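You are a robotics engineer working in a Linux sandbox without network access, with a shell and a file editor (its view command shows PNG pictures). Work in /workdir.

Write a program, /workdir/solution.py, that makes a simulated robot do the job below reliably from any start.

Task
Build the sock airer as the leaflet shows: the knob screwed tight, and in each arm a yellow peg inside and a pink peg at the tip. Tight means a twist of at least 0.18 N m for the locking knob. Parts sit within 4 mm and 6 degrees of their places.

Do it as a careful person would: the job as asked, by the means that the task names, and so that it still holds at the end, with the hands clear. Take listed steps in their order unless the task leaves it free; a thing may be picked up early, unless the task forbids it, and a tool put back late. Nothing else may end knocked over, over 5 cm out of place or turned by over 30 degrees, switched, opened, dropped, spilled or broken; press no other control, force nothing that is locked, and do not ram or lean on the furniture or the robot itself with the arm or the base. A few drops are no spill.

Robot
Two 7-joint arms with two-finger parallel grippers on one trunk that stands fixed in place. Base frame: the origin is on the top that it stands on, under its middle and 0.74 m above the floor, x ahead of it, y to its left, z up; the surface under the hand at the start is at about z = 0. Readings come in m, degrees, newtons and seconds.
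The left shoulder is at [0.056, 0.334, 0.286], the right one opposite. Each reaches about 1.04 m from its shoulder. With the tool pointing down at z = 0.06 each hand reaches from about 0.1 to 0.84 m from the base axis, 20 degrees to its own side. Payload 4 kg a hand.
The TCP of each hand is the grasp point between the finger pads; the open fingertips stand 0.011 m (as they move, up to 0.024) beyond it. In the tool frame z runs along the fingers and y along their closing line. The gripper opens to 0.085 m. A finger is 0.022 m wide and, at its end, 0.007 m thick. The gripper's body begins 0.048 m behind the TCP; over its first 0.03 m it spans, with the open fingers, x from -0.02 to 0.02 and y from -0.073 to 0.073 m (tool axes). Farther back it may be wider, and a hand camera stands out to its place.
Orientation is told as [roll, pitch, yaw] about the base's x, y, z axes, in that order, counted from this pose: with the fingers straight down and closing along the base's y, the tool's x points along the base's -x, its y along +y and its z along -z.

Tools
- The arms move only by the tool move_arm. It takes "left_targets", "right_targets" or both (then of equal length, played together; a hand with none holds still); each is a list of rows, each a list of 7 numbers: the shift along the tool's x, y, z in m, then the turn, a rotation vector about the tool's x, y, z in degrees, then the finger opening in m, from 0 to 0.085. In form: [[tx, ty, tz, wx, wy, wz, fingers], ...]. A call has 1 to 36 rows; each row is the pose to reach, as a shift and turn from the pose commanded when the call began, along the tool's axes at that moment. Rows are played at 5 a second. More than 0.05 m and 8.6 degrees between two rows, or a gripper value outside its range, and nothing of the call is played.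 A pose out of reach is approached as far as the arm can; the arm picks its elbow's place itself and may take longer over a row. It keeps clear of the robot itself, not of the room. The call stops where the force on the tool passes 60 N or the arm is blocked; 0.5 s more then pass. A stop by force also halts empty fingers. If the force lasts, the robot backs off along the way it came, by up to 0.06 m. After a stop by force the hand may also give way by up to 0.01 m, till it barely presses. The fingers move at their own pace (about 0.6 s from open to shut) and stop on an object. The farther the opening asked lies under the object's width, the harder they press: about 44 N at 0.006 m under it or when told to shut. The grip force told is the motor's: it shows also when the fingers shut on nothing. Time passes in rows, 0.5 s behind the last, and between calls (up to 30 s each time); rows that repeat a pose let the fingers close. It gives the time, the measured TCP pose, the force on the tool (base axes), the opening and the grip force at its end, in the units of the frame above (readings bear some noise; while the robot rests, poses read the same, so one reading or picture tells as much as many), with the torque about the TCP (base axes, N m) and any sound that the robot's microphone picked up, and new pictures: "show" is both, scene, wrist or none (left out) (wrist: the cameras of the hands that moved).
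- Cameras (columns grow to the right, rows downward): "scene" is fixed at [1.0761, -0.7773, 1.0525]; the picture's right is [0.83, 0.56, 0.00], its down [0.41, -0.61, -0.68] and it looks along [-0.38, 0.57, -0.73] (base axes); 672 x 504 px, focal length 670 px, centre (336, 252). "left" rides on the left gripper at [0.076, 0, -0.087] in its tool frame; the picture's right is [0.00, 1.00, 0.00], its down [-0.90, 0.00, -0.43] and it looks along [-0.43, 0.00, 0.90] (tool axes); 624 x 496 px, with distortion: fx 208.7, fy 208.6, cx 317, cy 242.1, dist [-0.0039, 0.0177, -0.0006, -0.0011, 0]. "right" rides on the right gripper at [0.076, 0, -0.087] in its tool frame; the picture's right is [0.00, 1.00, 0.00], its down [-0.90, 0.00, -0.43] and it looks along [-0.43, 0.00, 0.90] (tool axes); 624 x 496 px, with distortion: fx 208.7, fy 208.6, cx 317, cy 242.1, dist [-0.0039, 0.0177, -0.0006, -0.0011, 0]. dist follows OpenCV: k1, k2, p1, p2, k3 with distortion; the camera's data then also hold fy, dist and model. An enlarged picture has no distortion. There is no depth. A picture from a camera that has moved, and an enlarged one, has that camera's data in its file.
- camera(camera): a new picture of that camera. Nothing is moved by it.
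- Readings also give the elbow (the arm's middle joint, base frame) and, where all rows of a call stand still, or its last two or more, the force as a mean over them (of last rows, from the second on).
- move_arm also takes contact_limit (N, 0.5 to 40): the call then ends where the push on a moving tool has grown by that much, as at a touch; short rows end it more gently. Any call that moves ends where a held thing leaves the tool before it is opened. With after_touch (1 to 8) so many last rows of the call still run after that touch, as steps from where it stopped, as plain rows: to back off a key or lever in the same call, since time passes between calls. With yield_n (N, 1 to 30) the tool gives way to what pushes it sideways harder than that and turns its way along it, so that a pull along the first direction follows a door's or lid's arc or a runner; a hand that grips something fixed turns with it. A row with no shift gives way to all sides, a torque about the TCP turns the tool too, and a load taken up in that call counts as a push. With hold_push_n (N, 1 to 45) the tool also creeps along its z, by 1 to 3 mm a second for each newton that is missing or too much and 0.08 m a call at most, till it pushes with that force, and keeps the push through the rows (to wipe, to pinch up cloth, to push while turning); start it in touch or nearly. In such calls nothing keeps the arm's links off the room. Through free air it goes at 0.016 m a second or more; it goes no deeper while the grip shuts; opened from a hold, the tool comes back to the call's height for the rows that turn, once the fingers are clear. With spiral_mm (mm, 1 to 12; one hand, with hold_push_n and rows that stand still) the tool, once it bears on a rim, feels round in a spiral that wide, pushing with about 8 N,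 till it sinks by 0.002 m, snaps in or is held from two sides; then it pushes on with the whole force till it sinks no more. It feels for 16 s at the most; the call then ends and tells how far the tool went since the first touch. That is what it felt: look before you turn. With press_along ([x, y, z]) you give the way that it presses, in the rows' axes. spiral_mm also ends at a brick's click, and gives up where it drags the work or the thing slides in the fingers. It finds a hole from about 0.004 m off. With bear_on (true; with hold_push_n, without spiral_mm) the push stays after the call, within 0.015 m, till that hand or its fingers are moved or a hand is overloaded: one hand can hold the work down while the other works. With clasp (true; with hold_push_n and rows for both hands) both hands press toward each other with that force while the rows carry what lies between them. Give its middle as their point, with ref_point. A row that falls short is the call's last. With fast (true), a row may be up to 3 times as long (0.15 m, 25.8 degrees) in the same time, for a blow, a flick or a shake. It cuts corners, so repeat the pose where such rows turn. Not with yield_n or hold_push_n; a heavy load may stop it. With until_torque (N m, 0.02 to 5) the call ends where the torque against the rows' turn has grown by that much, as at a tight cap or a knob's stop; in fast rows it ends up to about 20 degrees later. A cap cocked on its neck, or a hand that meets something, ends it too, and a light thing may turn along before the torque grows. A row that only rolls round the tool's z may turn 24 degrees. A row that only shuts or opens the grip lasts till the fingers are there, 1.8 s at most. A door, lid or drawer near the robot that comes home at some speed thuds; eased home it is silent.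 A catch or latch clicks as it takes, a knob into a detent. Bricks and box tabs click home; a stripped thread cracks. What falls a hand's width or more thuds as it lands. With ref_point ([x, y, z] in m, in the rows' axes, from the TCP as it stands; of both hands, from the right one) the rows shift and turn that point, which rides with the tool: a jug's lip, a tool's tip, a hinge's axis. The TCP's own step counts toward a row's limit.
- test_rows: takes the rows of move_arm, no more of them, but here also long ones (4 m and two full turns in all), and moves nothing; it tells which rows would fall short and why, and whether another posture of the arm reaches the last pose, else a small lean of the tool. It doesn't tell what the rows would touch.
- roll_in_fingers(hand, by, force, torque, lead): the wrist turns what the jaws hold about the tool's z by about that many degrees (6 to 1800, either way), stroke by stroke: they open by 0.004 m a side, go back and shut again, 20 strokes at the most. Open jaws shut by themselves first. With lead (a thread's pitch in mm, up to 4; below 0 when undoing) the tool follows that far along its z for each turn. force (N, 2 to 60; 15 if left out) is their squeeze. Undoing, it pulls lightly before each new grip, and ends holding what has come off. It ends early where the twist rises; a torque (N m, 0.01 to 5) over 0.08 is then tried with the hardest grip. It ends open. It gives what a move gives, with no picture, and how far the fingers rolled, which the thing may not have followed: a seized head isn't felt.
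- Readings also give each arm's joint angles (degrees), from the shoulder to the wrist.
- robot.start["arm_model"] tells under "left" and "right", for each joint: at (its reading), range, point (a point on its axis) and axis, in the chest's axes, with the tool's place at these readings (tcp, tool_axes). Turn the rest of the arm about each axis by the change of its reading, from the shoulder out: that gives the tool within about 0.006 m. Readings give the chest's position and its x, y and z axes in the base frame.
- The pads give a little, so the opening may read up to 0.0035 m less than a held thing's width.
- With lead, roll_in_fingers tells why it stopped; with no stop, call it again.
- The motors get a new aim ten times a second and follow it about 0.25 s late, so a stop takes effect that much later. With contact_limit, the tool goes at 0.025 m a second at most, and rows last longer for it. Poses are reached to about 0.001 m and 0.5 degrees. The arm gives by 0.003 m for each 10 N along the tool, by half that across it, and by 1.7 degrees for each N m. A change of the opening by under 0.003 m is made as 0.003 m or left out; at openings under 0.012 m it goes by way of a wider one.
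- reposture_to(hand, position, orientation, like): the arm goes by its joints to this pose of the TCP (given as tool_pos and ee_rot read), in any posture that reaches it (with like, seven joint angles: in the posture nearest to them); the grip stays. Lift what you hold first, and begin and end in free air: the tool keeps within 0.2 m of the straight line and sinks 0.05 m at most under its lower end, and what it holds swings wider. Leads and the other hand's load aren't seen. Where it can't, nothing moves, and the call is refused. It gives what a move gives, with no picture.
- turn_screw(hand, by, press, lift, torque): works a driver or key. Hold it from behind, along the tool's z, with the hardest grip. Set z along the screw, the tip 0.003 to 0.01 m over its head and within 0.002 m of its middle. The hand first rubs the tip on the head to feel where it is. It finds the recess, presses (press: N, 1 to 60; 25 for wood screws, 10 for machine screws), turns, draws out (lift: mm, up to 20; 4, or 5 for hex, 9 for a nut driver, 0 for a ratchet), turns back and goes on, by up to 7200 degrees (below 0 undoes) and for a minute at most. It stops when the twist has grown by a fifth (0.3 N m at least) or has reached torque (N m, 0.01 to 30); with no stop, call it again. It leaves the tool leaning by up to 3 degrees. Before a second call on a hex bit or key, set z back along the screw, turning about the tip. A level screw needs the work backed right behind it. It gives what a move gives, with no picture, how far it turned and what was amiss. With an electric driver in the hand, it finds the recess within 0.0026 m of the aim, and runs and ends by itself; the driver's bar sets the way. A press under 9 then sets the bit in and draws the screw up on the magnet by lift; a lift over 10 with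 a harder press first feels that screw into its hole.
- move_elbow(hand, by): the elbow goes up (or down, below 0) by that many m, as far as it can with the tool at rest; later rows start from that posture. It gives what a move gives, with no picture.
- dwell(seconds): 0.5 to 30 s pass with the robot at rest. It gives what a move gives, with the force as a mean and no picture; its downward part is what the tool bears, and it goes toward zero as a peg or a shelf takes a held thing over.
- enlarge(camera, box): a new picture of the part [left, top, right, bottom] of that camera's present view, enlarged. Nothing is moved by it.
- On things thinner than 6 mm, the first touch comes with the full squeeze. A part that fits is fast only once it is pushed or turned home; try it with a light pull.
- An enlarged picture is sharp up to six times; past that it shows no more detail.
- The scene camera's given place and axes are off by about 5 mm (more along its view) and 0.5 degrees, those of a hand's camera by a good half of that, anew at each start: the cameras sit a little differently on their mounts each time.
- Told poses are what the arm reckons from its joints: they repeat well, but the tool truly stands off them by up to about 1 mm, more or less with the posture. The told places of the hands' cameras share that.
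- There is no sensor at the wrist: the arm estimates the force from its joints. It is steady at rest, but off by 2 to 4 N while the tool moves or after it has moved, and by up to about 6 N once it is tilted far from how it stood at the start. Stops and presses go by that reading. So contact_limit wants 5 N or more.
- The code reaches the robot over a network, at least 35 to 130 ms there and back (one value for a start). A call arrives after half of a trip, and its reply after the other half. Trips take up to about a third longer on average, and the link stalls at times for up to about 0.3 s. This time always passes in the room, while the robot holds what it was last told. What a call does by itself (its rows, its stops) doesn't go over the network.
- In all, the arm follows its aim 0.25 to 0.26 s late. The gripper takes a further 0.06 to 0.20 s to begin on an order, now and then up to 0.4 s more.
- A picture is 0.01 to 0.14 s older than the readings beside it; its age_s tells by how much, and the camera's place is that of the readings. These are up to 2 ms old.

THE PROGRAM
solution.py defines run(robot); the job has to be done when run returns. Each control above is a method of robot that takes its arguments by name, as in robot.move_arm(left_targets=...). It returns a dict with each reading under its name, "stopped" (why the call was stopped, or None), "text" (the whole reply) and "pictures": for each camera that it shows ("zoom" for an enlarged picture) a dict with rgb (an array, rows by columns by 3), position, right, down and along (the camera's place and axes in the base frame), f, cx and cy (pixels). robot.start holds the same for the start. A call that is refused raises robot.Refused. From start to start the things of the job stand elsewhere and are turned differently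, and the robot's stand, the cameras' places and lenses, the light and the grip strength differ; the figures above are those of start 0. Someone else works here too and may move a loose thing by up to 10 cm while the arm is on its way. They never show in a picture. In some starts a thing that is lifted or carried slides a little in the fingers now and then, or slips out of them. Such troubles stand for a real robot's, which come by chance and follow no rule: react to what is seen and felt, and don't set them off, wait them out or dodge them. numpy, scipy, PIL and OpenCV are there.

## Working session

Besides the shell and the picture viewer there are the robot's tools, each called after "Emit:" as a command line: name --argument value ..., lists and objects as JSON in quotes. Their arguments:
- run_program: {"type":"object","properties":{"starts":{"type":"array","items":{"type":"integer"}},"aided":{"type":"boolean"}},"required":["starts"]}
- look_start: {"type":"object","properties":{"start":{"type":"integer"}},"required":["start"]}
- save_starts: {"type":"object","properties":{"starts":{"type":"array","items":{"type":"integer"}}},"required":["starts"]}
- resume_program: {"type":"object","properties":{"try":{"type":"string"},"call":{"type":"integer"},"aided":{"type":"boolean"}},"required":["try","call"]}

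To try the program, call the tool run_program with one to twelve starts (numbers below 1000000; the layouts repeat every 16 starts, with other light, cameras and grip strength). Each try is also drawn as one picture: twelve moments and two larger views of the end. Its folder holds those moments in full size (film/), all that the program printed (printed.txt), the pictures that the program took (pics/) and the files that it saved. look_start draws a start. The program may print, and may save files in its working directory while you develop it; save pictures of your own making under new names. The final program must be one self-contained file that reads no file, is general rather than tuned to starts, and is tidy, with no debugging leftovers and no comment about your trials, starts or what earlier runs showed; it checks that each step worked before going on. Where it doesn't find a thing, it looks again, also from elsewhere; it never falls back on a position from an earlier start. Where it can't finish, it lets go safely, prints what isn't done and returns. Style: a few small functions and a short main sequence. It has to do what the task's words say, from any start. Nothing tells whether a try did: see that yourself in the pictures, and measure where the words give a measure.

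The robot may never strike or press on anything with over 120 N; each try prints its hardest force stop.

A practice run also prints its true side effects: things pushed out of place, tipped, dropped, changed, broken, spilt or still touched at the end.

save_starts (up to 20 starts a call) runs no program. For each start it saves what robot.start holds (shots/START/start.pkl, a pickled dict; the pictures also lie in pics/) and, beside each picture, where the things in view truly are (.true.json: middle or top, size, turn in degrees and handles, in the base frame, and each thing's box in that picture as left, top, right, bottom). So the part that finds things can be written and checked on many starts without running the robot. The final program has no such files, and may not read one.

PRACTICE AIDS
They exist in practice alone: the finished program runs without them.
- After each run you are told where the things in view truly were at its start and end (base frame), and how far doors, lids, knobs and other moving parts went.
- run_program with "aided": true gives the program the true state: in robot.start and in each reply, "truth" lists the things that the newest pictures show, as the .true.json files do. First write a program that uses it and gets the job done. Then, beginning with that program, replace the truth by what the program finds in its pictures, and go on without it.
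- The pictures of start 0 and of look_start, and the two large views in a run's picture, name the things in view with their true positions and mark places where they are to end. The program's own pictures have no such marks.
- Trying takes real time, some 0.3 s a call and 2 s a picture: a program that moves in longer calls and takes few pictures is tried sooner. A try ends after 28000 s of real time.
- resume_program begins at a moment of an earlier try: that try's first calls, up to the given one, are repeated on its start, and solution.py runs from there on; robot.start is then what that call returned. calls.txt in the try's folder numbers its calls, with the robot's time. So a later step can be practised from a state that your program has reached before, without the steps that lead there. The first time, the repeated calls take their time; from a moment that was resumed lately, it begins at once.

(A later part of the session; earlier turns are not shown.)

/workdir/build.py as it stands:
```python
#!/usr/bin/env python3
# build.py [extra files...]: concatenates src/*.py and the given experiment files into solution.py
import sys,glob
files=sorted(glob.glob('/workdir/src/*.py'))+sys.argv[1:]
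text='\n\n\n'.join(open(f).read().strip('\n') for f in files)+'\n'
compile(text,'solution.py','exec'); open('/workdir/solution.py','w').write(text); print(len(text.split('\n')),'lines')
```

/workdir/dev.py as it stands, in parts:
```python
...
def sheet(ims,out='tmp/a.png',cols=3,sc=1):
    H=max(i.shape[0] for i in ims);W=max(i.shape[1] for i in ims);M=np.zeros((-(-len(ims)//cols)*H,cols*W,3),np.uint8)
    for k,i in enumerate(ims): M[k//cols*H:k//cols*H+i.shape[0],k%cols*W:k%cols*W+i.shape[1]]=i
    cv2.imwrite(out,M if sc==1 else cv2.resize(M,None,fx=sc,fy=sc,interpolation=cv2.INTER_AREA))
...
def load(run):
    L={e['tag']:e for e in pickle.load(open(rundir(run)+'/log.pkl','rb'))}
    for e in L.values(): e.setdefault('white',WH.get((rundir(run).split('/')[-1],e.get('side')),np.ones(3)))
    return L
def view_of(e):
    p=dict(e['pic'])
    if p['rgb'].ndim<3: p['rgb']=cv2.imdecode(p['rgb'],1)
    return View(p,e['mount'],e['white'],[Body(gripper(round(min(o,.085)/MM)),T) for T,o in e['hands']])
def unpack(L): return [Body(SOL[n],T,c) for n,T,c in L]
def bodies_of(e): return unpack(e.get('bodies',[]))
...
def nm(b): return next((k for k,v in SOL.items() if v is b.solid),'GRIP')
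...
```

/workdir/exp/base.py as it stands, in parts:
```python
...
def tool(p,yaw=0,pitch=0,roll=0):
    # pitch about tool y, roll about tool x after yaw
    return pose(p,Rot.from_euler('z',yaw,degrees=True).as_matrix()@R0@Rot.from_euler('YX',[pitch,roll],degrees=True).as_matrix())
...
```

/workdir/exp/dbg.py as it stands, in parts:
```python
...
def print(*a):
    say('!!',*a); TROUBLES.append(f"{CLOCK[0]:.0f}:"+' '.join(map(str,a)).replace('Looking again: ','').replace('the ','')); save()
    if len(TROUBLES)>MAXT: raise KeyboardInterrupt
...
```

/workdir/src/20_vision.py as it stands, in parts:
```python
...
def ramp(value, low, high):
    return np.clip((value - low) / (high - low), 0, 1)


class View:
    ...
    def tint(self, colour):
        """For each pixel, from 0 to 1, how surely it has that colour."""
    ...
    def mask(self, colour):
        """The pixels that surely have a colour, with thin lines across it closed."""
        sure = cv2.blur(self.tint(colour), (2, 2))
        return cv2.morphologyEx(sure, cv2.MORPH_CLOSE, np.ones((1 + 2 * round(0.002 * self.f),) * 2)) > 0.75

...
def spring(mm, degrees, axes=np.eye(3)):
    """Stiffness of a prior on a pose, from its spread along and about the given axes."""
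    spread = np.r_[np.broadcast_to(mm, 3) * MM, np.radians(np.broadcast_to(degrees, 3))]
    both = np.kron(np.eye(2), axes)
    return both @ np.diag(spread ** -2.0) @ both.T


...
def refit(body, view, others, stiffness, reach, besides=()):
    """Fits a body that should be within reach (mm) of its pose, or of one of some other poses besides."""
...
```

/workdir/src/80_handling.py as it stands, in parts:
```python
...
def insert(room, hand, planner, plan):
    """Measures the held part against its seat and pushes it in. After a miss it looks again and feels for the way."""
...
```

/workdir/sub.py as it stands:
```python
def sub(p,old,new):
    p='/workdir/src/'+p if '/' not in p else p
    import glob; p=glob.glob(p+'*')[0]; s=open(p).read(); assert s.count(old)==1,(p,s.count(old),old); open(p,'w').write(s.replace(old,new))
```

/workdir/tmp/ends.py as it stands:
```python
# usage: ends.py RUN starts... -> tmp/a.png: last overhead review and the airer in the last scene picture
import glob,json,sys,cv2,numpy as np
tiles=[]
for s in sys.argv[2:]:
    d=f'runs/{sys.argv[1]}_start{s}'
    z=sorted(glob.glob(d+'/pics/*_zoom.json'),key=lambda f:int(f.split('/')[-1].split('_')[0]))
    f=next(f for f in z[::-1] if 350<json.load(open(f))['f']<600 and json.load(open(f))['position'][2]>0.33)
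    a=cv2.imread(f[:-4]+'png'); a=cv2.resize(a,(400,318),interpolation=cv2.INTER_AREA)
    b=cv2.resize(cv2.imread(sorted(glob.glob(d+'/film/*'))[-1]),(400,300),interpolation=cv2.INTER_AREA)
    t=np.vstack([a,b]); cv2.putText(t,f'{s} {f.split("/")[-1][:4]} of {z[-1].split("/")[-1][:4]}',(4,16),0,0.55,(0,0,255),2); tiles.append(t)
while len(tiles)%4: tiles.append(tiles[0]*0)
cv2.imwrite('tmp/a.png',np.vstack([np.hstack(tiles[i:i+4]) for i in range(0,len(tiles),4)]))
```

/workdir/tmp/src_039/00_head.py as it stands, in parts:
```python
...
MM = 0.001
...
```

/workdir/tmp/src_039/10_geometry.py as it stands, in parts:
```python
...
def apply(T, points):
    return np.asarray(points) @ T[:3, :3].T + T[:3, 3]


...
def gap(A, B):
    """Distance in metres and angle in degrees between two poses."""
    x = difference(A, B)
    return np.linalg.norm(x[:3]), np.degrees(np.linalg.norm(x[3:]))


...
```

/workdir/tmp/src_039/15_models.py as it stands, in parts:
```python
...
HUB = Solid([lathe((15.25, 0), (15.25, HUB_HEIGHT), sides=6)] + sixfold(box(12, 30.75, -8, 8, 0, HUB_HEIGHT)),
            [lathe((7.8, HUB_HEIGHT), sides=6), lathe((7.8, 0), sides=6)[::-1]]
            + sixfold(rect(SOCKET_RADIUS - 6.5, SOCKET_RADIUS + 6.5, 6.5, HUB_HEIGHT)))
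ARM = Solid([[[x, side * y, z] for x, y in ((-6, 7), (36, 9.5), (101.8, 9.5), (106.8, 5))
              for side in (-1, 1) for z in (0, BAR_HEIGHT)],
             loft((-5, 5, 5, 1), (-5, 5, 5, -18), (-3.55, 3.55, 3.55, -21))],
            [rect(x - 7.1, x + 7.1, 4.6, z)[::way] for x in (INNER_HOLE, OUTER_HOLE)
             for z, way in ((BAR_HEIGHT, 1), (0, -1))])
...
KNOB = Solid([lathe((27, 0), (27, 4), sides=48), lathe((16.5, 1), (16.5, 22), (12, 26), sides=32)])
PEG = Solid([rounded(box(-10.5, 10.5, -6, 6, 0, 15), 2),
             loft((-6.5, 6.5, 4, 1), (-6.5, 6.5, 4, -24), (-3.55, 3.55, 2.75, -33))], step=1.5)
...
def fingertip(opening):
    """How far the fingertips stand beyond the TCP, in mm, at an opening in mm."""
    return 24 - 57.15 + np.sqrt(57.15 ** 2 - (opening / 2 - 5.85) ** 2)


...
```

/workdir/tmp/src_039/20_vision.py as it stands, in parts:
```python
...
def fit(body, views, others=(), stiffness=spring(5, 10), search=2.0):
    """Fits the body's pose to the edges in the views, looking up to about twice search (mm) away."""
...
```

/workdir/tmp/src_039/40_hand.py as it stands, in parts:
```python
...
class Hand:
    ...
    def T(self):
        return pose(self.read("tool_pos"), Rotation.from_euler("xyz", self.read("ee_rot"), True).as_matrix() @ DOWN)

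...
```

```bash
cd /workdir && python3 - <<'E'
import sys; sys.path.insert(0,'/workdir')
from sub import sub
sub('70','''    if found.score > (0.55 if part.colour else 0.7) and found.covered > 0.9:
        return found
''','''    if found.covered > 0.9 and (found.score > 0.55 or found.washed > 0.25 if part.colour else found.score > 0.7):
        return found
''')
E
cat > tmp/t49.py <<'E'
import sys; sys.path.insert(0,"/workdir")
from dev import *
# old (logged) against new scores: refit from the logged result with a stiff prior
for run in sys.argv[1:]:
    L=load(run); rows=[]
    for t,e in list(L.items())[::2]:
        B=bodies_of(e)
        if not B or B[-1].solid not in (PEG,ARM,HUB,KNOB): continue
        v=view_of(e); b=B[-1]; old=e['fits'][-1][1]
        others=[x for x in unpack(e['things']) if np.linalg.norm(x.T[:3,3]-b.T[:3,3])>0.006 or x.solid is not b.solid]
        f=fit(b,[v],others,spring(1,1),0.5)
        rows.append((t,e['why'],(b.colour or '')+nm(b),old,f.score,f.covered,f.washed,gap(f.T,b.T)[0]*1e3))
    print(run,'white',[np.round(x,2) for x in {tuple(e['white']) for e in L.values()}])
    for n in sorted({r[2] for r in rows}):
        a=np.array([r[3:] for r in rows if r[2]==n]); print(f'  {n:10s} n={len(a):3d} old {a[:,0].mean():.2f} new {a[:,1].mean():.2f} min d {np.min(a[:,1]-a[:,0]):.2f} cov {a[:,2].mean():.2f} min {a[:,2].min():.2f} wash max {a[:,3].max():.2f} moved max {a[:,4].max():.1f}')
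    for r in rows:
        if r[4]-r[3]<-0.15 and r[4]<0.6: print('     ',r[:3],np.round(r[3:],2))
E
ls runs/*/log.pkl | tail -22; time python3 tmp/t49.py 040_start174 040_start177 040_start178 037_start160 037_start167 037_start175
```

```text
runs/028_start136/log.pkl
runs/028_start137/log.pkl
runs/028_start138/log.pkl
runs/031_start139/log.pkl
runs/031_start140/log.pkl
runs/031_start141/log.pkl
runs/031_start142/log.pkl
runs/032_start143/log.pkl
runs/032_start152/log.pkl
runs/032_start154/log.pkl
runs/036_start130/log.pkl
runs/036_start134/log.pkl
runs/036_start140/log.pkl
runs/036_start159/log.pkl
runs/037_start160/log.pkl
runs/037_start167/log.pkl
runs/037_start168/log.pkl
runs/037_start175/log.pkl
runs/040_start164/log.pkl
runs/040_start174/log.pkl
runs/040_start177/log.pkl
runs/040_start178/log.pkl
040_start174 white [array([0.99, 1.01, 1.  ], dtype=float32), array([1., 1., 1.]), array([1.05, 1.  , 0.95], dtype=float32)]
  ARM        n= 16 old 0.85 new 0.69 min d -0.65 cov 1.00 min 1.00 wash max 0.06 moved max 0.6
  blueHUB    n=  9 old 0.73 new 0.74 min d -0.01 cov 0.99 min 0.90 wash max 0.18 moved max 0.4
  blueKNOB   n=  5 old 0.74 new 0.74 min d -0.00 cov 1.00 min 1.00 wash max 0.00 moved max 0.1
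  pinkPEG    n= 27 old 0.78 new 0.78 min d -0.04 cov 1.00 min 0.98 wash max 0.00 moved max 0.3
  yellowPEG  n= 22 old 0.85 new 0.85 min d -0.03 cov 1.00 min 1.00 wash max 0.00 moved max 0.7
      ('v50', 'measure_held<deliver', 'ARM') [0.77 0.12 1.   0.   0.31]
      ('v56', 'measure_held<deliver', 'ARM') [0.68 0.05 1.   0.   0.19]
      ('v62', 'measure_held<deliver', 'ARM') [0.73 0.49 1.   0.   0.1 ]
      ('v68', 'measure_held<deliver', 'ARM') [0.78 0.43 1.   0.   0.55]
      ('v74', 'measure_held<deliver', 'ARM') [0.74 0.19 1.   0.   0.11]
040_start177 white [array([1.01, 1.  , 0.99], dtype=float32), array([1.04, 0.99, 0.96], dtype=float32), array([1., 1., 1.])]
  ARM        n= 26 old 0.85 new 0.75 min d -0.72 cov 1.00 min 1.00 wash max 0.10 moved max 0.6
  blueHUB    n=  9 old 0.72 new 0.73 min d -0.00 cov 0.99 min 0.93 wash max 0.00 moved max 0.5
  blueKNOB   n=  5 old 0.80 new 0.80 min d -0.01 cov 1.00 min 1.00 wash max 0.00 moved max 0.1
  pinkPEG    n= 17 old 0.75 new 0.74 min d -0.05 cov 1.00 min 0.96 wash max 0.02 moved max 0.2
  yellowPEG  n= 18 old 0.80 new 0.80 min d -0.03 cov 1.00 min 1.00 wash max 0.00 moved max 0.2
      ('v44', 'measure_held<deliver', 'ARM') [0.77 0.47 1.   0.   0.55]
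      ('v50', 'measure_held<deliver', 'ARM') [0.82 0.1  1.   0.   0.26]
      ('v56', 'measure_held<deliver', 'ARM') [0.62 0.45 1.   0.   0.02]
      ('v62', 'measure_held<deliver', 'ARM') [0.7  0.38 1.   0.   0.06]
      ('v68', 'measure_held<deliver', 'ARM') [0.82 0.28 1.   0.   0.07]
      ('v74', 'measure_held<deliver', 'ARM') [0.62 0.02 1.   0.   0.07]
040_start178 white [array([1.04, 1.01, 0.95], dtype=float32), array([1., 1., 1.]), array([1.03, 1.01, 0.96], dtype=float32)]
  ARM        n= 24 old 0.87 new 0.73 min d -0.79 cov 1.00 min 1.00 wash max 0.09 moved max 0.4
  blueHUB    n=  9 old 0.74 new 0.75 min d -0.00 cov 0.98 min 0.86 wash max 0.00 moved max 0.6
  blueKNOB   n=  6 old 0.80 new 0.80 min d -0.01 cov 1.00 min 1.00 wash max 0.00 moved max 0.3
  pinkPEG    n= 25 old 0.77 new 0.77 min d -0.06 cov 1.00 min 1.00 wash max 0.00 moved max 0.3
  yellowPEG  n= 18 old 0.81 new 0.81 min d -0.03 cov 1.00 min 1.00 wash max 0.00 moved max 0.2
      ('v50', 'measure_held<deliver', 'ARM') [0.8  0.32 1.   0.   0.11]
      ('v62', 'measure_held<deliver', 'ARM') [0.69 0.04 1.   0.   0.19]
      ('v102', 'measure_held<pass_over', 'ARM') [0.84 0.24 1.   0.   0.15]
      ('v104', 'measure_held<deliver', 'ARM') [0.79 0.   1.   0.   0.  ]
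      ('v110', 'measure_held<deliver', 'ARM') [0.69 0.08 1.   0.   0.25]
037_start160 white [array([1.02, 1.  , 0.98], dtype=float32), array([1.03, 1.  , 0.97], dtype=float32), array([1., 1., 1.])]
  ARM        n= 25 old 0.83 new 0.75 min d -0.66 cov 1.00 min 1.00 wash max 0.14 moved max 0.3
  blueHUB    n=  8 old 0.69 new 0.70 min d -0.01 cov 0.99 min 0.91 wash max 0.00 moved max 0.5
  blueKNOB   n=  5 old 0.78 new 0.78 min d -0.01 cov 1.00 min 1.00 wash max 0.00 moved max 0.4
  pinkPEG    n= 24 old 0.73 new 0.72 min d -0.08 cov 0.99 min 0.92 wash max 0.00 moved max 0.4
  yellowPEG  n= 15 old 0.80 new 0.81 min d -0.01 cov 1.00 min 1.00 wash max 0.00 moved max 0.3
      ('v56', 'measure_held<deliver', 'ARM') [0.82 0.16 1.   0.   0.04]
      ('v62', 'measure_held<deliver', 'ARM') [0.69 0.48 1.   0.   0.1 ]
      ('v70', 'measure_held<deliver', 'ARM') [0.65 0.09 1.   0.   0.15]
      ('v80', 'measure_held<sight_seat', 'ARM') [0.65 0.5  1.   0.   0.04]
      ('v82', 'measure_held<try_seat', 'ARM') [0.54 0.24 1.   0.   0.33]
037_start167 white [array([0.97, 1.01, 1.02], dtype=float32), array([1., 1., 1.]), array([0.94, 1.02, 1.04], dtype=float32)]
  ARM        n= 33 old 0.59 new 0.56 min d -0.77 cov 1.00 min 1.00 wash max 0.38 moved max 0.7
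  blueHUB    n=  9 old 0.75 new 0.76 min d -0.01 cov 1.00 min 0.96 wash max 0.02 moved max 0.7
  blueKNOB   n=  6 old 0.80 new 0.80 min d -0.01 cov 1.00 min 1.00 wash max 0.00 moved max 0.2
  pinkPEG    n= 27 old 0.82 new 0.82 min d -0.06 cov 0.99 min 0.92 wash max 0.00 moved max 0.4
  yellowPEG  n= 18 old 0.84 new 0.83 min d -0.13 cov 1.00 min 1.00 wash max 0.00 moved max 0.3
      ('v44', 'measure_held<deliver', 'ARM') [0.83 0.06 1.   0.   0.17]
      ('v50', 'measure_held<deliver', 'ARM') [0.83 0.12 1.   0.   0.11]
      ('v62', 'measure_held<deliver', 'ARM') [0.77 0.57 1.   0.   0.15]
      ('v68', 'measure_held<deliver', 'ARM') [0.78 0.32 1.   0.   0.65]
      ('v124', 'measure_held<deliver', 'ARM') [0.65 0.02 1.   0.   0.03]
037_start175 white [array([1.04, 1.01, 0.95], dtype=float32), array([1.06, 1.01, 0.93], dtype=float32), array([1., 1., 1.])]
  ARM        n= 28 old 0.84 new 0.73 min d -0.65 cov 1.00 min 1.00 wash max 0.91 moved max 0.6
  blueHUB    n= 10 old 0.76 new 0.77 min d -0.00 cov 0.98 min 0.83 wash max 0.00 moved max 0.7
  blueKNOB   n=  8 old 0.79 new 0.78 min d -0.01 cov 1.00 min 1.00 wash max 0.00 moved max 0.7
  pinkPEG    n= 24 old 0.76 new 0.75 min d -0.11 cov 1.00 min 0.98 wash max 0.40 moved max 0.2
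  yellowPEG  n= 28 old 0.84 new 0.84 min d -0.08 cov 1.00 min 1.00 wash max 0.00 moved max 0.8
      ('v76', 'measure_held<deliver', 'ARM') [0.74 0.26 1.   0.13 0.14]
      ('v82', 'measure_held<deliver', 'ARM') [0.72 0.18 1.   0.13 0.46]
      ('v88', 'measure_held<deliver', 'ARM') [0.73 0.15 1.   0.85 0.19]
      ('v94', 'measure_held<deliver', 'ARM') [0.7  0.05 1.   0.   0.39]
      ('v128', 'measure_held<pass_over', 'ARM') [0.81 0.16 1.   0.   0.2 ]
      ('v130', 'measure_held<deliver', 'ARM') [0.61 0.02 1.   0.91 0.17]
real	0m30.020s
user	0m31.450s
sys	0m0.926s
```

```bash
cd /workdir && grep -n "\.image\|\.colours\|\.raw" src/*.py; sed -i "s/b=B\[-1\]; old=e\['fits'\]\[-1\]\[1\]/b=B[0]; old=e['fits'][0][1]/; s/B\[-1\].solid not in/B[0].solid not in/" tmp/t49.py; python3 tmp/t49.py 040_start174 037_start167 037_start175
cat > tmp/t50.py <<'E'
import sys; sys.path.insert(0,"/workdir")
from dev import *
for f in sorted(glob.glob('runs/*/log.pkl'))[-30:]:
    run=f.split('/')[1]
    try: L=load(run)
    except Exception as x: continue
    worst=[]
    for t,e in list(L.items())[::3]:
        v=view_of(e); light=v.colours.max(axis=2); r,g,b=np.moveaxis(v.colours,2,0)/(light+12)
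        old=ramp(np.minimum(2*(r-g),r+b-2*g),0.11,0.17); near=cv2.dilate((old>0.5).astype(np.uint8),np.ones((41,41)))
        worst.append((int((v.mask('pink')&(near==0)).sum()),t))
    print(run,sorted(worst)[-3:])
E
time python3 tmp/t50.py
```

```text
src/20_vision.py:19:        self.raw, self.image, self.colours = (cv2.GaussianBlur(layer.astype(np.float32), (0, 0), 0.8)
src/20_vision.py:22:        self.size = np.array(self.image.shape[1::-1])
src/20_vision.py:57:        r, g = np.log(self.colours[..., 0] + 12), np.log(self.colours[..., 1] + 12)
src/20_vision.py:63:            small = cv2.pyrDown(self.image)
src/20_vision.py:75:            light, (red, green, blue) = self.colours.max(axis=2), np.moveaxis(self.raw, 2, 0)
src/20_vision.py:76:            r, g, b = np.moveaxis(self.colours, 2, 0) / (light + 12)
src/20_vision.py:81:            glare = self.colours.min(axis=2) > 205
src/20_vision.py:165:    profile = sum(sample(view.image, line + k * tangent[:, None]) for k in (-1.5, 0, 1.5)) / 3
src/70_room.py:153:    colours = np.vstack([sample(view.colours, view.project(points)[None])[0][
040_start174 white [array([0.99, 1.01, 1.  ], dtype=float32), array([1., 1., 1.]), array([1.05, 1.  , 0.95], dtype=float32)]
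  ARM        n= 16 old 0.91 new 0.91 min d -0.00 cov 1.00 min 1.00 wash max 0.06 moved max 0.3
  blueHUB    n=  9 old 0.73 new 0.74 min d -0.01 cov 0.99 min 0.90 wash max 0.18 moved max 0.4
  blueKNOB   n=  5 old 0.63 new 0.74 min d -0.00 cov 1.00 min 1.00 wash max 0.00 moved max 1.1
  pinkPEG    n= 26 old 0.68 new 0.80 min d -0.04 cov 1.00 min 0.98 wash max 0.00 moved max 1.1
  yellowPEG  n= 22 old 0.80 new 0.83 min d -0.03 cov 1.00 min 0.97 wash max 0.00 moved max 0.9
037_start167 white [array([0.97, 1.01, 1.02], dtype=float32), array([1., 1., 1.]), array([0.94, 1.02, 1.04], dtype=float32)]
  ARM        n= 33 old 0.60 new 0.67 min d -0.00 cov 1.00 min 1.00 wash max 0.09 moved max 1.2
  blueHUB    n=  9 old 0.75 new 0.76 min d -0.01 cov 1.00 min 0.96 wash max 0.02 moved max 0.7
  blueKNOB   n=  5 old 0.71 new 0.80 min d -0.01 cov 1.00 min 1.00 wash max 0.00 moved max 0.9
  pinkPEG    n= 25 old 0.73 new 0.80 min d -0.06 cov 0.99 min 0.88 wash max 0.00 moved max 1.3
  yellowPEG  n= 18 old 0.84 new 0.83 min d -0.13 cov 1.00 min 1.00 wash max 0.00 moved max 0.3
037_start175 white [array([1.04, 1.01, 0.95], dtype=float32), array([1.06, 1.01, 0.93], dtype=float32), array([1., 1., 1.])]
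  ARM        n= 28 old 0.88 new 0.90 min d -0.01 cov 1.00 min 1.00 wash max 0.25 moved max 0.7
  blueHUB    n= 10 old 0.75 new 0.77 min d -0.00 cov 0.98 min 0.83 wash max 0.00 moved max 0.7
  blueKNOB   n=  6 old 0.69 new 0.77 min d -0.01 cov 1.00 min 1.00 wash max 0.00 moved max 1.4
  pinkPEG    n= 24 old 0.83 new 0.82 min d -0.11 cov 0.99 min 0.91 wash max 0.05 moved max 0.2
  yellowPEG  n= 27 old 0.74 new 0.83 min d -0.08 cov 1.00 min 1.00 wash max 0.00 moved max 1.2
025_start108 [(0, 'v99'), (14, 'v114'), (770, 'v156')]
025_start96 [(0, 'v93'), (0, 'v96'), (0, 'v99')]
025_start98 [(0, 'v93'), (0, 'v96'), (0, 'v99')]
026_start101 [(0, 'v93'), (0, 'v96'), (0, 'v99')]
026_start110 [(0, 'v93'), (0, 'v96'), (0, 'v99')]
026_start111 [(0, 'v93'), (0, 'v96'), (0, 'v99')]
026_start117 [(0, 'v93'), (0, 'v96'), (0, 'v99')]
028_start134 [(0, 'v96'), (0, 'v99'), (677, 'v126')]
028_start136 [(0, 'v93'), (0, 'v96'), (0, 'v99')]
028_start137 [(0, 'v93'), (0, 'v96'), (0, 'v99')]
028_start138 [(0, 'v93'), (0, 'v96'), (0, 'v99')]
031_start139 [(0, 'v90'), (0, 'v93'), (0, 'v96')]
031_start140 [(0, 'v93'), (0, 'v96'), (0, 'v99')]
031_start141 [(0, 'v93'), (0, 'v96'), (0, 'v99')]
031_start142 [(0, 'v90'), (0, 'v93'), (0, 'v96')]
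032_start143 [(0, 'v93'), (0, 'v96'), (0, 'v99')]
032_start152 [(0, 'v93'), (0, 'v96'), (0, 'v99')]
032_start154 [(0, 'v93'), (0, 'v96'), (0, 'v99')]
036_start130 [(0, 'v93'), (0, 'v96'), (0, 'v99')]
036_start134 [(0, 'v93'), (0, 'v96'), (0, 'v99')]
036_start140 [(0, 'v93'), (0, 'v96'), (0, 'v99')]
036_start159 [(0, 'v93'), (0, 'v96'), (0, 'v99')]
037_start160 [(0, 'v93'), (0, 'v96'), (0, 'v99')]
037_start167 [(0, 'v93'), (0, 'v96'), (0, 'v99')]
037_start168 [(0, 'v93'), (0, 'v96'), (0, 'v99')]
037_start175 [(0, 'v93'), (0, 'v96'), (0, 'v99')]
040_start164 [(924, 'v144'), (1490, 'v177'), (1794, 'v234')]
040_start174 [(0, 'v93'), (0, 'v96'), (0, 'v99')]
040_start177 [(0, 'v93'), (0, 'v96'), (0, 'v99')]
040_start178 [(0, 'v93'), (0, 'v96'), (0, 'v99')]
real	2m0.800s
user	1m56.359s
sys	0m2.500s
```

```bash
cd /workdir && cat > tmp/t51.py <<'E'
import sys; sys.path.insert(0,"/workdir")
from dev import *
ims=[];ms=[]
for run,t in (('025_start108','v156'),('028_start134','v126'),('040_start164','v144'),('040_start164','v177'),('040_start164','v234')):
    v=view_of(load(run)[t]); ims.append(v.raw[:,:,::-1].astype(np.uint8)); ms.append(np.repeat((v.tint('pink')*255).astype(np.uint8)[...,None],3,2))
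sheet(ims+ms,cols=5,sc=0.5)
E
python3 tmp/t51.py
```

```text
(no output)
```

View /workdir/tmp/a.png

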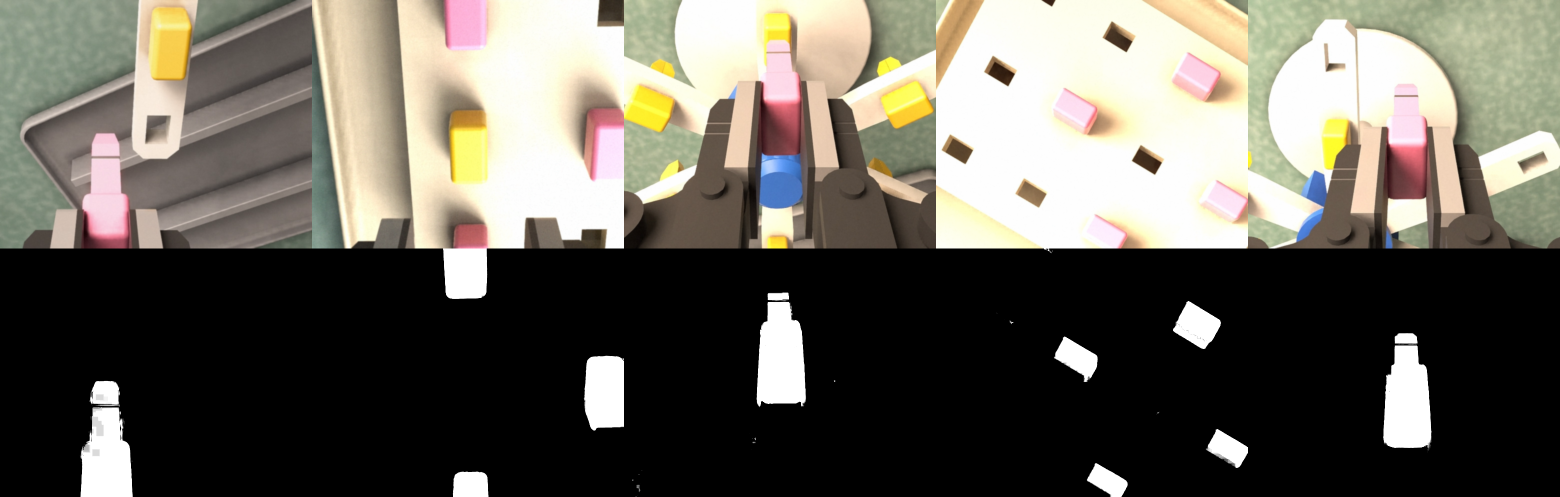

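```bash
cd /workdir && python3 - <<'E'
import sys; sys.path.insert(0,'/workdir')
from sub import sub
sub('70','''    """Fits a part in the fingers: as it was held or, where that fails to explain the view, slid and swung between the pads."""
    R, pads = tool[:3, :3], apply(tool, Z * (fingertip(opening) - 6) * MM)
    found = refit(part, view, others, spring((2, 1.5, 2), (1.5, 3, 1.5), R), 4)
    if found.covered > 0.9 and (found.score > 0.55 or found.washed > 0.25 if part.colour else found.score > 0.7):
        return found
''','''    """Fits a part in the fingers: as it was held or, where the view speaks against that, slid and swung between the pads."""
    R, pads = tool[:3, :3], apply(tool, Z * (fingertip(opening) - 6) * MM)
    found = refit(part, view, others, spring((2, 1.5, 2), (1.5, 3, 1.5), R), 4)
    explained = (found.score > 0.55 or found.washed > 0.25) if part.colour else found.score > 0.7
    if explained and found.covered > 0.9:
        return found
''')
E
python3 build.py exp/dbg.py
```

```text
2322 lines
```

Emit:
run_program --starts '[164,108,134,169]'

```text
start 164: the program ran to its end; ended at 1218 s after 800 calls; force stops 0; side effects: none; picture: runs/041_start164/film.png
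truly, at the start (base frame, m): airer stand middle [0.5, -0.073, 0.077], turned -46.0 degrees; airer hub middle [0.395, 0.195, 0.017], turned 90.0 degrees; airer arm middle [0.588, -0.358, 0.023], turned 94.0 degrees; yellow sock peg middle [0.565, 0.179, 0.029], turned 90.0 degrees; pink sock peg middle [0.565, 0.223, 0.029], turned 90.0 degrees; airer arm middle [0.542, -0.362, 0.023], turned 94.0 degrees; yellow sock peg middle [0.565, 0.267, 0.029], turned 90.0 degrees; pink sock peg middle [0.429, 0.422, 0.024], turned -180.0 degrees; airer arm middle [0.496, -0.365, 0.023], turned 94.0 degrees; yellow sock peg middle [0.52, 0.223, 0.029], turned 90.0 degrees; pink sock peg middle [0.52, 0.179, 0.029], turned 90.0 degrees; airer arm middle [0.451, -0.368, 0.023], turned 94.0 degrees; yellow sock peg middle [0.495, 0.411, 0.024], turned -108.0 degrees; pink sock peg middle [0.52, 0.267, 0.029], turned 90.0 degrees; airer arm middle [0.405, -0.371, 0.023], turned 94.0 degrees; yellow sock peg middle [0.475, 0.179, 0.029], turned 90.0 degrees
truly, at the end (base frame, m): airer stand middle [0.5, -0.073, 0.077], turned -46.0 degrees; airer hub middle [0.499, -0.073, 0.118], turned -46.0 degrees; airer arm middle [0.551, -0.125, 0.125], turned -45.0 degrees; yellow sock peg middle [0.428, -0.09, 0.133], turned -166.0 degrees; pink sock peg middle [0.581, -0.155, 0.132], turned 139.0 degrees; airer arm middle [0.449, -0.02, 0.125], turned 133.0 degrees; yellow sock peg middle [0.519, -0.002, 0.132], turned 75.0 degrees; pink sock peg middle [0.53, 0.038, 0.132], turned -105.0 degrees; airer arm middle [0.48, -0.144, 0.125], turned -105.0 degrees; yellow sock peg middle [0.551, -0.125, 0.132], turned -45.0 degrees; pink sock peg middle [0.469, -0.184, 0.132], turned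 74.0 degrees; airer arm middle [0.571, -0.056, 0.125], turned 14.0 degrees; yellow sock peg middle [0.57, -0.056, 0.132], turned -165.0 degrees; pink sock peg middle [0.42, 0.011, 0.132], turned 133.0 degrees; airer arm middle [0.519, -0.002, 0.125], turned 74.0 degrees; yellow sock peg middle [0.48, -0.144, 0.132], turned 75.0 degrees
1218:The airer is built. real 1780s

start 108: the program ran to its end; ended at 1194 s after 822 calls; force stops 0; side effects: none; picture: runs/041_start108/film.png
truly, at the start (base frame, m): airer stand middle [0.505, -0.126, 0.077], turned 137.0 degrees; airer hub middle [0.452, 0.119, 0.017], turned -126.0 degrees; airer arm middle [0.636, -0.363, 0.023], turned 99.0 degrees; yellow sock peg middle [0.615, 0.129, 0.029], turned 90.0 degrees; pink sock peg middle [0.615, 0.173, 0.029], turned 90.0 degrees; airer arm middle [0.591, -0.371, 0.023], turned 99.0 degrees; yellow sock peg middle [0.615, 0.217, 0.029], turned 90.0 degrees; pink sock peg middle [0.608, 0.371, 0.024], turned -70.0 degrees; airer arm middle [0.545, -0.378, 0.023], turned 99.0 degrees; yellow sock peg middle [0.57, 0.173, 0.029], turned 90.0 degrees; pink sock peg middle [0.57, 0.129, 0.029], turned 90.0 degrees; airer arm middle [0.502, -0.254, 0.01], turned 4.0 degrees; yellow sock peg middle [0.556, 0.369, 0.024], turned -77.0 degrees; pink sock peg middle [0.57, 0.217, 0.029], turned 90.0 degrees; airer arm middle [0.455, -0.392, 0.023], turned 99.0 degrees; yellow sock peg middle [0.523, 0.095, 0.028], turned 121.0 degrees
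truly, at the end (base frame, m): airer stand middle [0.506, -0.127, 0.077], turned 136.0 degrees; airer hub middle [0.505, -0.126, 0.118], turned -164.0 degrees; airer arm middle [0.576, -0.106, 0.125], turned 16.0 degrees; yellow sock peg middle [0.558, -0.178, 0.132], turned 136.0 degrees; pink sock peg middle [0.478, -0.238, 0.132], turned -104.0 degrees; airer arm middle [0.453, -0.075, 0.125], turned 136.0 degrees; yellow sock peg middle [0.576, -0.106, 0.132], turned 16.0 degrees; pink sock peg middle [0.532, -0.014, 0.132], turned -104.0 degrees; airer arm middle [0.488, -0.198, 0.125], turned -104.0 degrees; yellow sock peg middle [0.453, -0.075, 0.133], turned 136.0 degrees; pink sock peg middle [0.422, -0.046, 0.133], turned -44.0 degrees; airer arm middle [0.435, -0.146, 0.125], turned -165.0 degrees; yellow sock peg middle [0.435, -0.146, 0.132], turned -164.0 degrees; pink sock peg middle [0.616, -0.094, 0.132], turned -164.0 degrees; airer arm middle [0.523, -0.055, 0.125], turned 76.0 degrees; yellow sock peg middle [0.488, -0.197, 0.132], turned -104.0 degrees
1194:The airer is built. real 1643s

start 134: the program ran to its end; ended at 1338 s after 884 calls; force stops 0; side effects: none; picture: runs/041_start134/film.png
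truly, at the start (base frame, m): airer stand middle [0.488, -0.054, 0.077], turned -13.0 degrees; airer hub middle [0.445, 0.195, 0.017], turned 90.0 degrees; airer arm middle [0.638, -0.302, 0.023], turned 96.0 degrees; yellow sock peg middle [0.613, 0.119, 0.024], turned 126.0 degrees; pink sock peg middle [0.615, 0.223, 0.029], turned 90.0 degrees; airer arm middle [0.617, -0.404, 0.008], turned -85.0 degrees; yellow sock peg middle [0.615, 0.267, 0.029], turned 90.0 degrees; pink sock peg middle [0.615, 0.311, 0.029], turned 90.0 degrees; airer arm middle [0.547, -0.312, 0.023], turned 96.0 degrees; yellow sock peg middle [0.57, 0.223, 0.029], turned 90.0 degrees; pink sock peg middle [0.57, 0.179, 0.029], turned 90.0 degrees; airer arm middle [0.495, -0.298, 0.023], turned -90.0 degrees; yellow sock peg middle [0.57, 0.311, 0.029], turned 90.0 degrees; pink sock peg middle [0.57, 0.267, 0.029], turned 90.0 degrees; airer arm middle [0.456, -0.322, 0.023], turned 96.0 degrees; yellow sock peg middle [0.561, 0.084, 0.024], turned 119.0 degrees
truly, at the end (base frame, m): airer stand middle [0.488, -0.054, 0.077], turned -14.0 degrees; airer hub middle [0.489, -0.054, 0.118], turned -14.0 degrees; airer arm middle [0.56, -0.071, 0.125], turned -14.0 degrees; yellow sock peg middle [0.538, 0.0, 0.132], turned 46.0 degrees; pink sock peg middle [0.457, 0.057, 0.132], turned 106.0 degrees; airer arm middle [0.469, 0.017, 0.125], turned 106.0 degrees; yellow sock peg middle [0.469, 0.016, 0.132], turned -74.0 degrees; pink sock peg middle [0.601, -0.081, 0.132], turned 167.0 degrees; airer arm middle [0.418, -0.035, 0.125], turned 165.0 degrees; yellow sock peg middle [0.44, -0.108, 0.133], turned -135.0 degrees; pink sock peg middle [0.378, -0.024, 0.132], turned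 165.0 degrees; airer arm middle [0.44, -0.108, 0.125], turned -132.0 degrees; yellow sock peg middle [0.511, -0.124, 0.132], turned -75.0 degrees; pink sock peg middle [0.523, -0.164, 0.132], turned -72.0 degrees; airer arm middle [0.511, -0.124, 0.125], turned -72.0 degrees; yellow sock peg middle [0.56, -0.071, 0.132], turned 166.0 degrees
236:part slipped out of fingers. | 347:fingers did not get part. | 1338:The airer is built. real 1885s

start 169: the program ran to its end; ended at 1266 s after 874 calls; force stops 0; side effects: none; picture: runs/041_start169/film.png
truly, at the start (base frame, m): airer stand middle [0.449, 0.061, 0.077], turned -61.0 degrees; airer hub middle [0.212, 0.134, 0.017], turned 135.0 degrees; airer arm middle [0.736, -0.125, 0.023], turned 138.0 degrees; yellow sock peg middle [0.383, 0.198, 0.024], turned 97.0 degrees; pink sock peg middle [0.312, 0.274, 0.029], turned 135.0 degrees; airer arm middle [0.705, -0.159, 0.023], turned 138.0 degrees; yellow sock peg middle [0.281, 0.306, 0.029], turned 135.0 degrees; pink sock peg middle [0.218, 0.389, 0.024], turned 21.0 degrees; airer arm middle [0.679, -0.199, 0.023], turned 151.0 degrees; yellow sock peg middle [0.281, 0.243, 0.029], turned 135.0 degrees; pink sock peg middle [0.32, 0.169, 0.028], turned 153.0 degrees; airer arm middle [0.644, -0.228, 0.023], turned 138.0 degrees; yellow sock peg middle [0.183, 0.405, 0.024], turned 9.0 degrees; pink sock peg middle [0.25, 0.274, 0.029], turned 135.0 degrees; airer arm middle [0.614, -0.262, 0.023], turned 138.0 degrees; yellow sock peg middle [0.28, 0.18, 0.029], turned 135.0 degrees
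truly, at the end (base frame, m): airer stand middle [0.448, 0.061, 0.077], turned -62.0 degrees; airer hub middle [0.448, 0.061, 0.118], turned 177.0 degrees; airer arm middle [0.408, -0.001, 0.125], turned -123.0 degrees; yellow sock peg middle [0.487, 0.123, 0.132], turned 57.0 degrees; pink sock peg middle [0.509, 0.159, 0.132], turned 58.0 degrees; airer arm middle [0.374, 0.066, 0.125], turned 176.0 degrees; yellow sock peg middle [0.375, 0.066, 0.132], turned 176.0 degrees; pink sock peg middle [0.395, 0.164, 0.132], turned -62.0 degrees; airer arm middle [0.482, -0.004, 0.126], turned -62.0 degrees; yellow sock peg middle [0.408, 0.0, 0.132], turned -122.0 degrees; pink sock peg middle [0.501, -0.041, 0.133], turned -62.0 degrees; airer arm middle [0.414, 0.127, 0.125], turned 117.0 degrees; yellow sock peg middle [0.415, 0.127, 0.132], turned -64.0 degrees; pink sock peg middle [0.563, 0.056, 0.132], turned -3.0 degrees; airer arm middle [0.521, 0.058, 0.125], turned -3.0 degrees; yellow sock peg middle [0.521, 0.058, 0.132], turned -3.0 degrees
840:right hand found no way to its goal. | 1266:The airer is built. real 1778s
```

```bash
cd /workdir && cp -r src tmp/src_041 && python3 tmp/ends.py 041 164 108 134 169; grep -n -B22 -A12 'found no way' runs/041_start169/trace.txt | cut -c1-230
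```

```text
708- 825.1/1097  fit v120 seated_fit<inspect yellowPEG p=[381.3  59.6 160.8] yaw=178.5 tilt=0.9 score=0.34 seen=70 cov=1.00 d=[ 4.6 -3.4 -3.8  0.2  0.9 -0.1] 0.1s
709- 825.1/1098  fit v120 seated_fit<inspect yellowPEG p=[381.   61.  170.5] yaw=178.6 tilt=2.2 score=0.25 seen=90 cov=1.00 d=[ 4.3 -2.  -2.1 -0.2  2.2  0. ] 0.1s
710- 825.1/1098 << inspect home False
711- 826.3/1099    c507 r 1 travel<go p=[376.7  64.7 243. ] F=[ 0.2 -0.8 -1.5] op=0.0  
712- 828.0/1100    c508 r 2 trim<drive_home p=[374.7  65.7 188.9] F=[-0.4 -1.1 -2.6] op=0.0  
713- 828.7/1101    c509 r 1 trim<drive_home p=[376.5  63.8 188.9] F=[-1.2 -0.6 -2.4] op=0.0  
714- 829.5/1102    c510 r 1 trim<drive_home p=[375.4  64.7 189. ] F=[ 0.  -2.1 -1.9] op=0.0  
715- 829.5/1102 >> push right yellow peg   
716- 830.2/1103    c511 r 1 push<drive_home p=[375.4  64.4 183.9] F=[-1.  -0.7 -0.7] op=0.0  
717- 831.0/1105    c512 r 1 push<drive_home p=[375.3  64.9 179.4] F=[-2.7 -2.9  2.3] op=0.0  
718- 831.7/1107    c513 r 1 push<drive_home p=[374.6  65.1 178.8] F=[-5.  -3.8 13.7] op=0.0  
719- 832.4/1110    c514 r 1 push<drive_home p=[373.7  65.9 178.7] F=[-4.2 -4.7 21.1] op=0.0  
720- 833.2/1112    c515 r 1 push<drive_home p=[373.5  66.4 178.2] F=[-5.3 -7.3 31.2] op=0.0  
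721- 834.1/1115    c516 r 1 push<drive_home p=[375.8  64.9 182.1] F=[-1.7 -1.9 -2.9] op=0.0  
722- 834.1/1115 << push 0.0068999999999999895
723- 835.0/1116    c517 r 2 drive_home<next_step p=[376.2  63.6 243.7] F=[-2.  -0.7 -2.4] op=0.0  
724- 835.0/1116 >> inspect  yellow peg right
725- 835.0/1116  fit v121 seated_fit<inspect yellowPEG p=[376.8  65.5 140.9] yaw=177.5 tilt=0.5 score=0.78 seen=74 cov=1.00 d=[ 0.   2.4  0.3 -0.5 -0.2 -1.1] 0.1s
726- 835.0/1116 << inspect home True
727- 835.0/1116 >> pick_up  yellow peg
728- 835.0/1119   plan pickup {'cost': 7.889, 'part': array([183., 407.,  32.]), 'hand': 'right', 'grasp': ((1, 30, 1), 21), 'opening': 35, 'onward': True} 2.4s
729- 840.0/1123    c519 r 4 rise<change_posture p=[376.8  64.1 359.5] F=[-1.2 -1.  -2.1] op=34.7  
730: 840.0/1126 !! Looking again: the right hand found no way to its goal.
731- 840.0/1126 >> take_stock 
732- 846.4/1131    c520 r 16 travel<park p=[ 424.  -541.   359.9] F=[-1.5 -0.4 -2.2] op=34.7 [-28.  15.   3.  79.  -1.  86.   1.] 
733- 848.9/1133    c521 l 6 travel<go p=[479.1 332.4 360.3] F=[ 1.  -0.2  1.8] op=25.9 [-6. 15. -7. 79.  2. 86. -1.] 
734- 850.9/1135    c523 l 7 travel<go p=[403.7  87.7 360.3] F=[-0.3 -1.4  1.9] op=25.9 [ 19.  16. -22.  79.   6.  86.  -6.] 
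735- 853.1/1138    c525 l 4 travel<go p=[445.   59.8 360.2] F=[-0.3 -1.2  0.2] op=25.9  
736- 856.5/1141    c527 l 13 travel<park p=[421.4 540.2 358.2] F=[ 0.  -2.8  1.4] op=25.9 [-21.  14.  12.  80.  -3.  86.   3.] 
737- 859.0/1143    c528 r 6 travel<go p=[ 480.8 -331.7  361.2] F=[ 0.7 -2.  -1. ] op=34.7 [-8. 15. -9. 79.  2. 86. -2.] 
738- 861.3/1146    c530 r 7 travel<go p=[402.6 -88.9 358.7] F=[-1.1 -1.4 -3.1] op=34.7 [ 18.  16. -24.  80.   7.  86.  -6.] 
739- 863.5/1148    c532 r 4 travel<go p=[445.4 -60.  360.4] F=[-1.9 -0.7 -1.7] op=34.7  
740- 863.5/1150  fit v122 find_fixture<find_fixtures LEAFLET p=[ 291.4 -181.6   -0.1] yaw=46.3 tilt=0.1 score=0.76 seen=4684 cov=1.00 d=[ 1.4 -1.6 -0.1  0.1 -0.  -1.7] 0.2s
741- 863.5/1150  fit v122 find_fixture<find_fixtures STAND p=[448.3  62.2   0.1] yaw=-0.0 tilt=0.0 score=0.88 seen=3277 cov=1.00 d=[ 2.3 -1.8  0.1  0.   0.  -0. ] 0.5s
742- 863.5/1151  fit v122 find_fixture<find_fixtures PEG_TRAY p=[235.9 229.9   0.2] yaw=45.1 tilt=0.0 score=0.70 seen=14950 cov=1.00 d=[-2.1 -2.1  0.2  0.  -0.  -0.9] 0.8s
```

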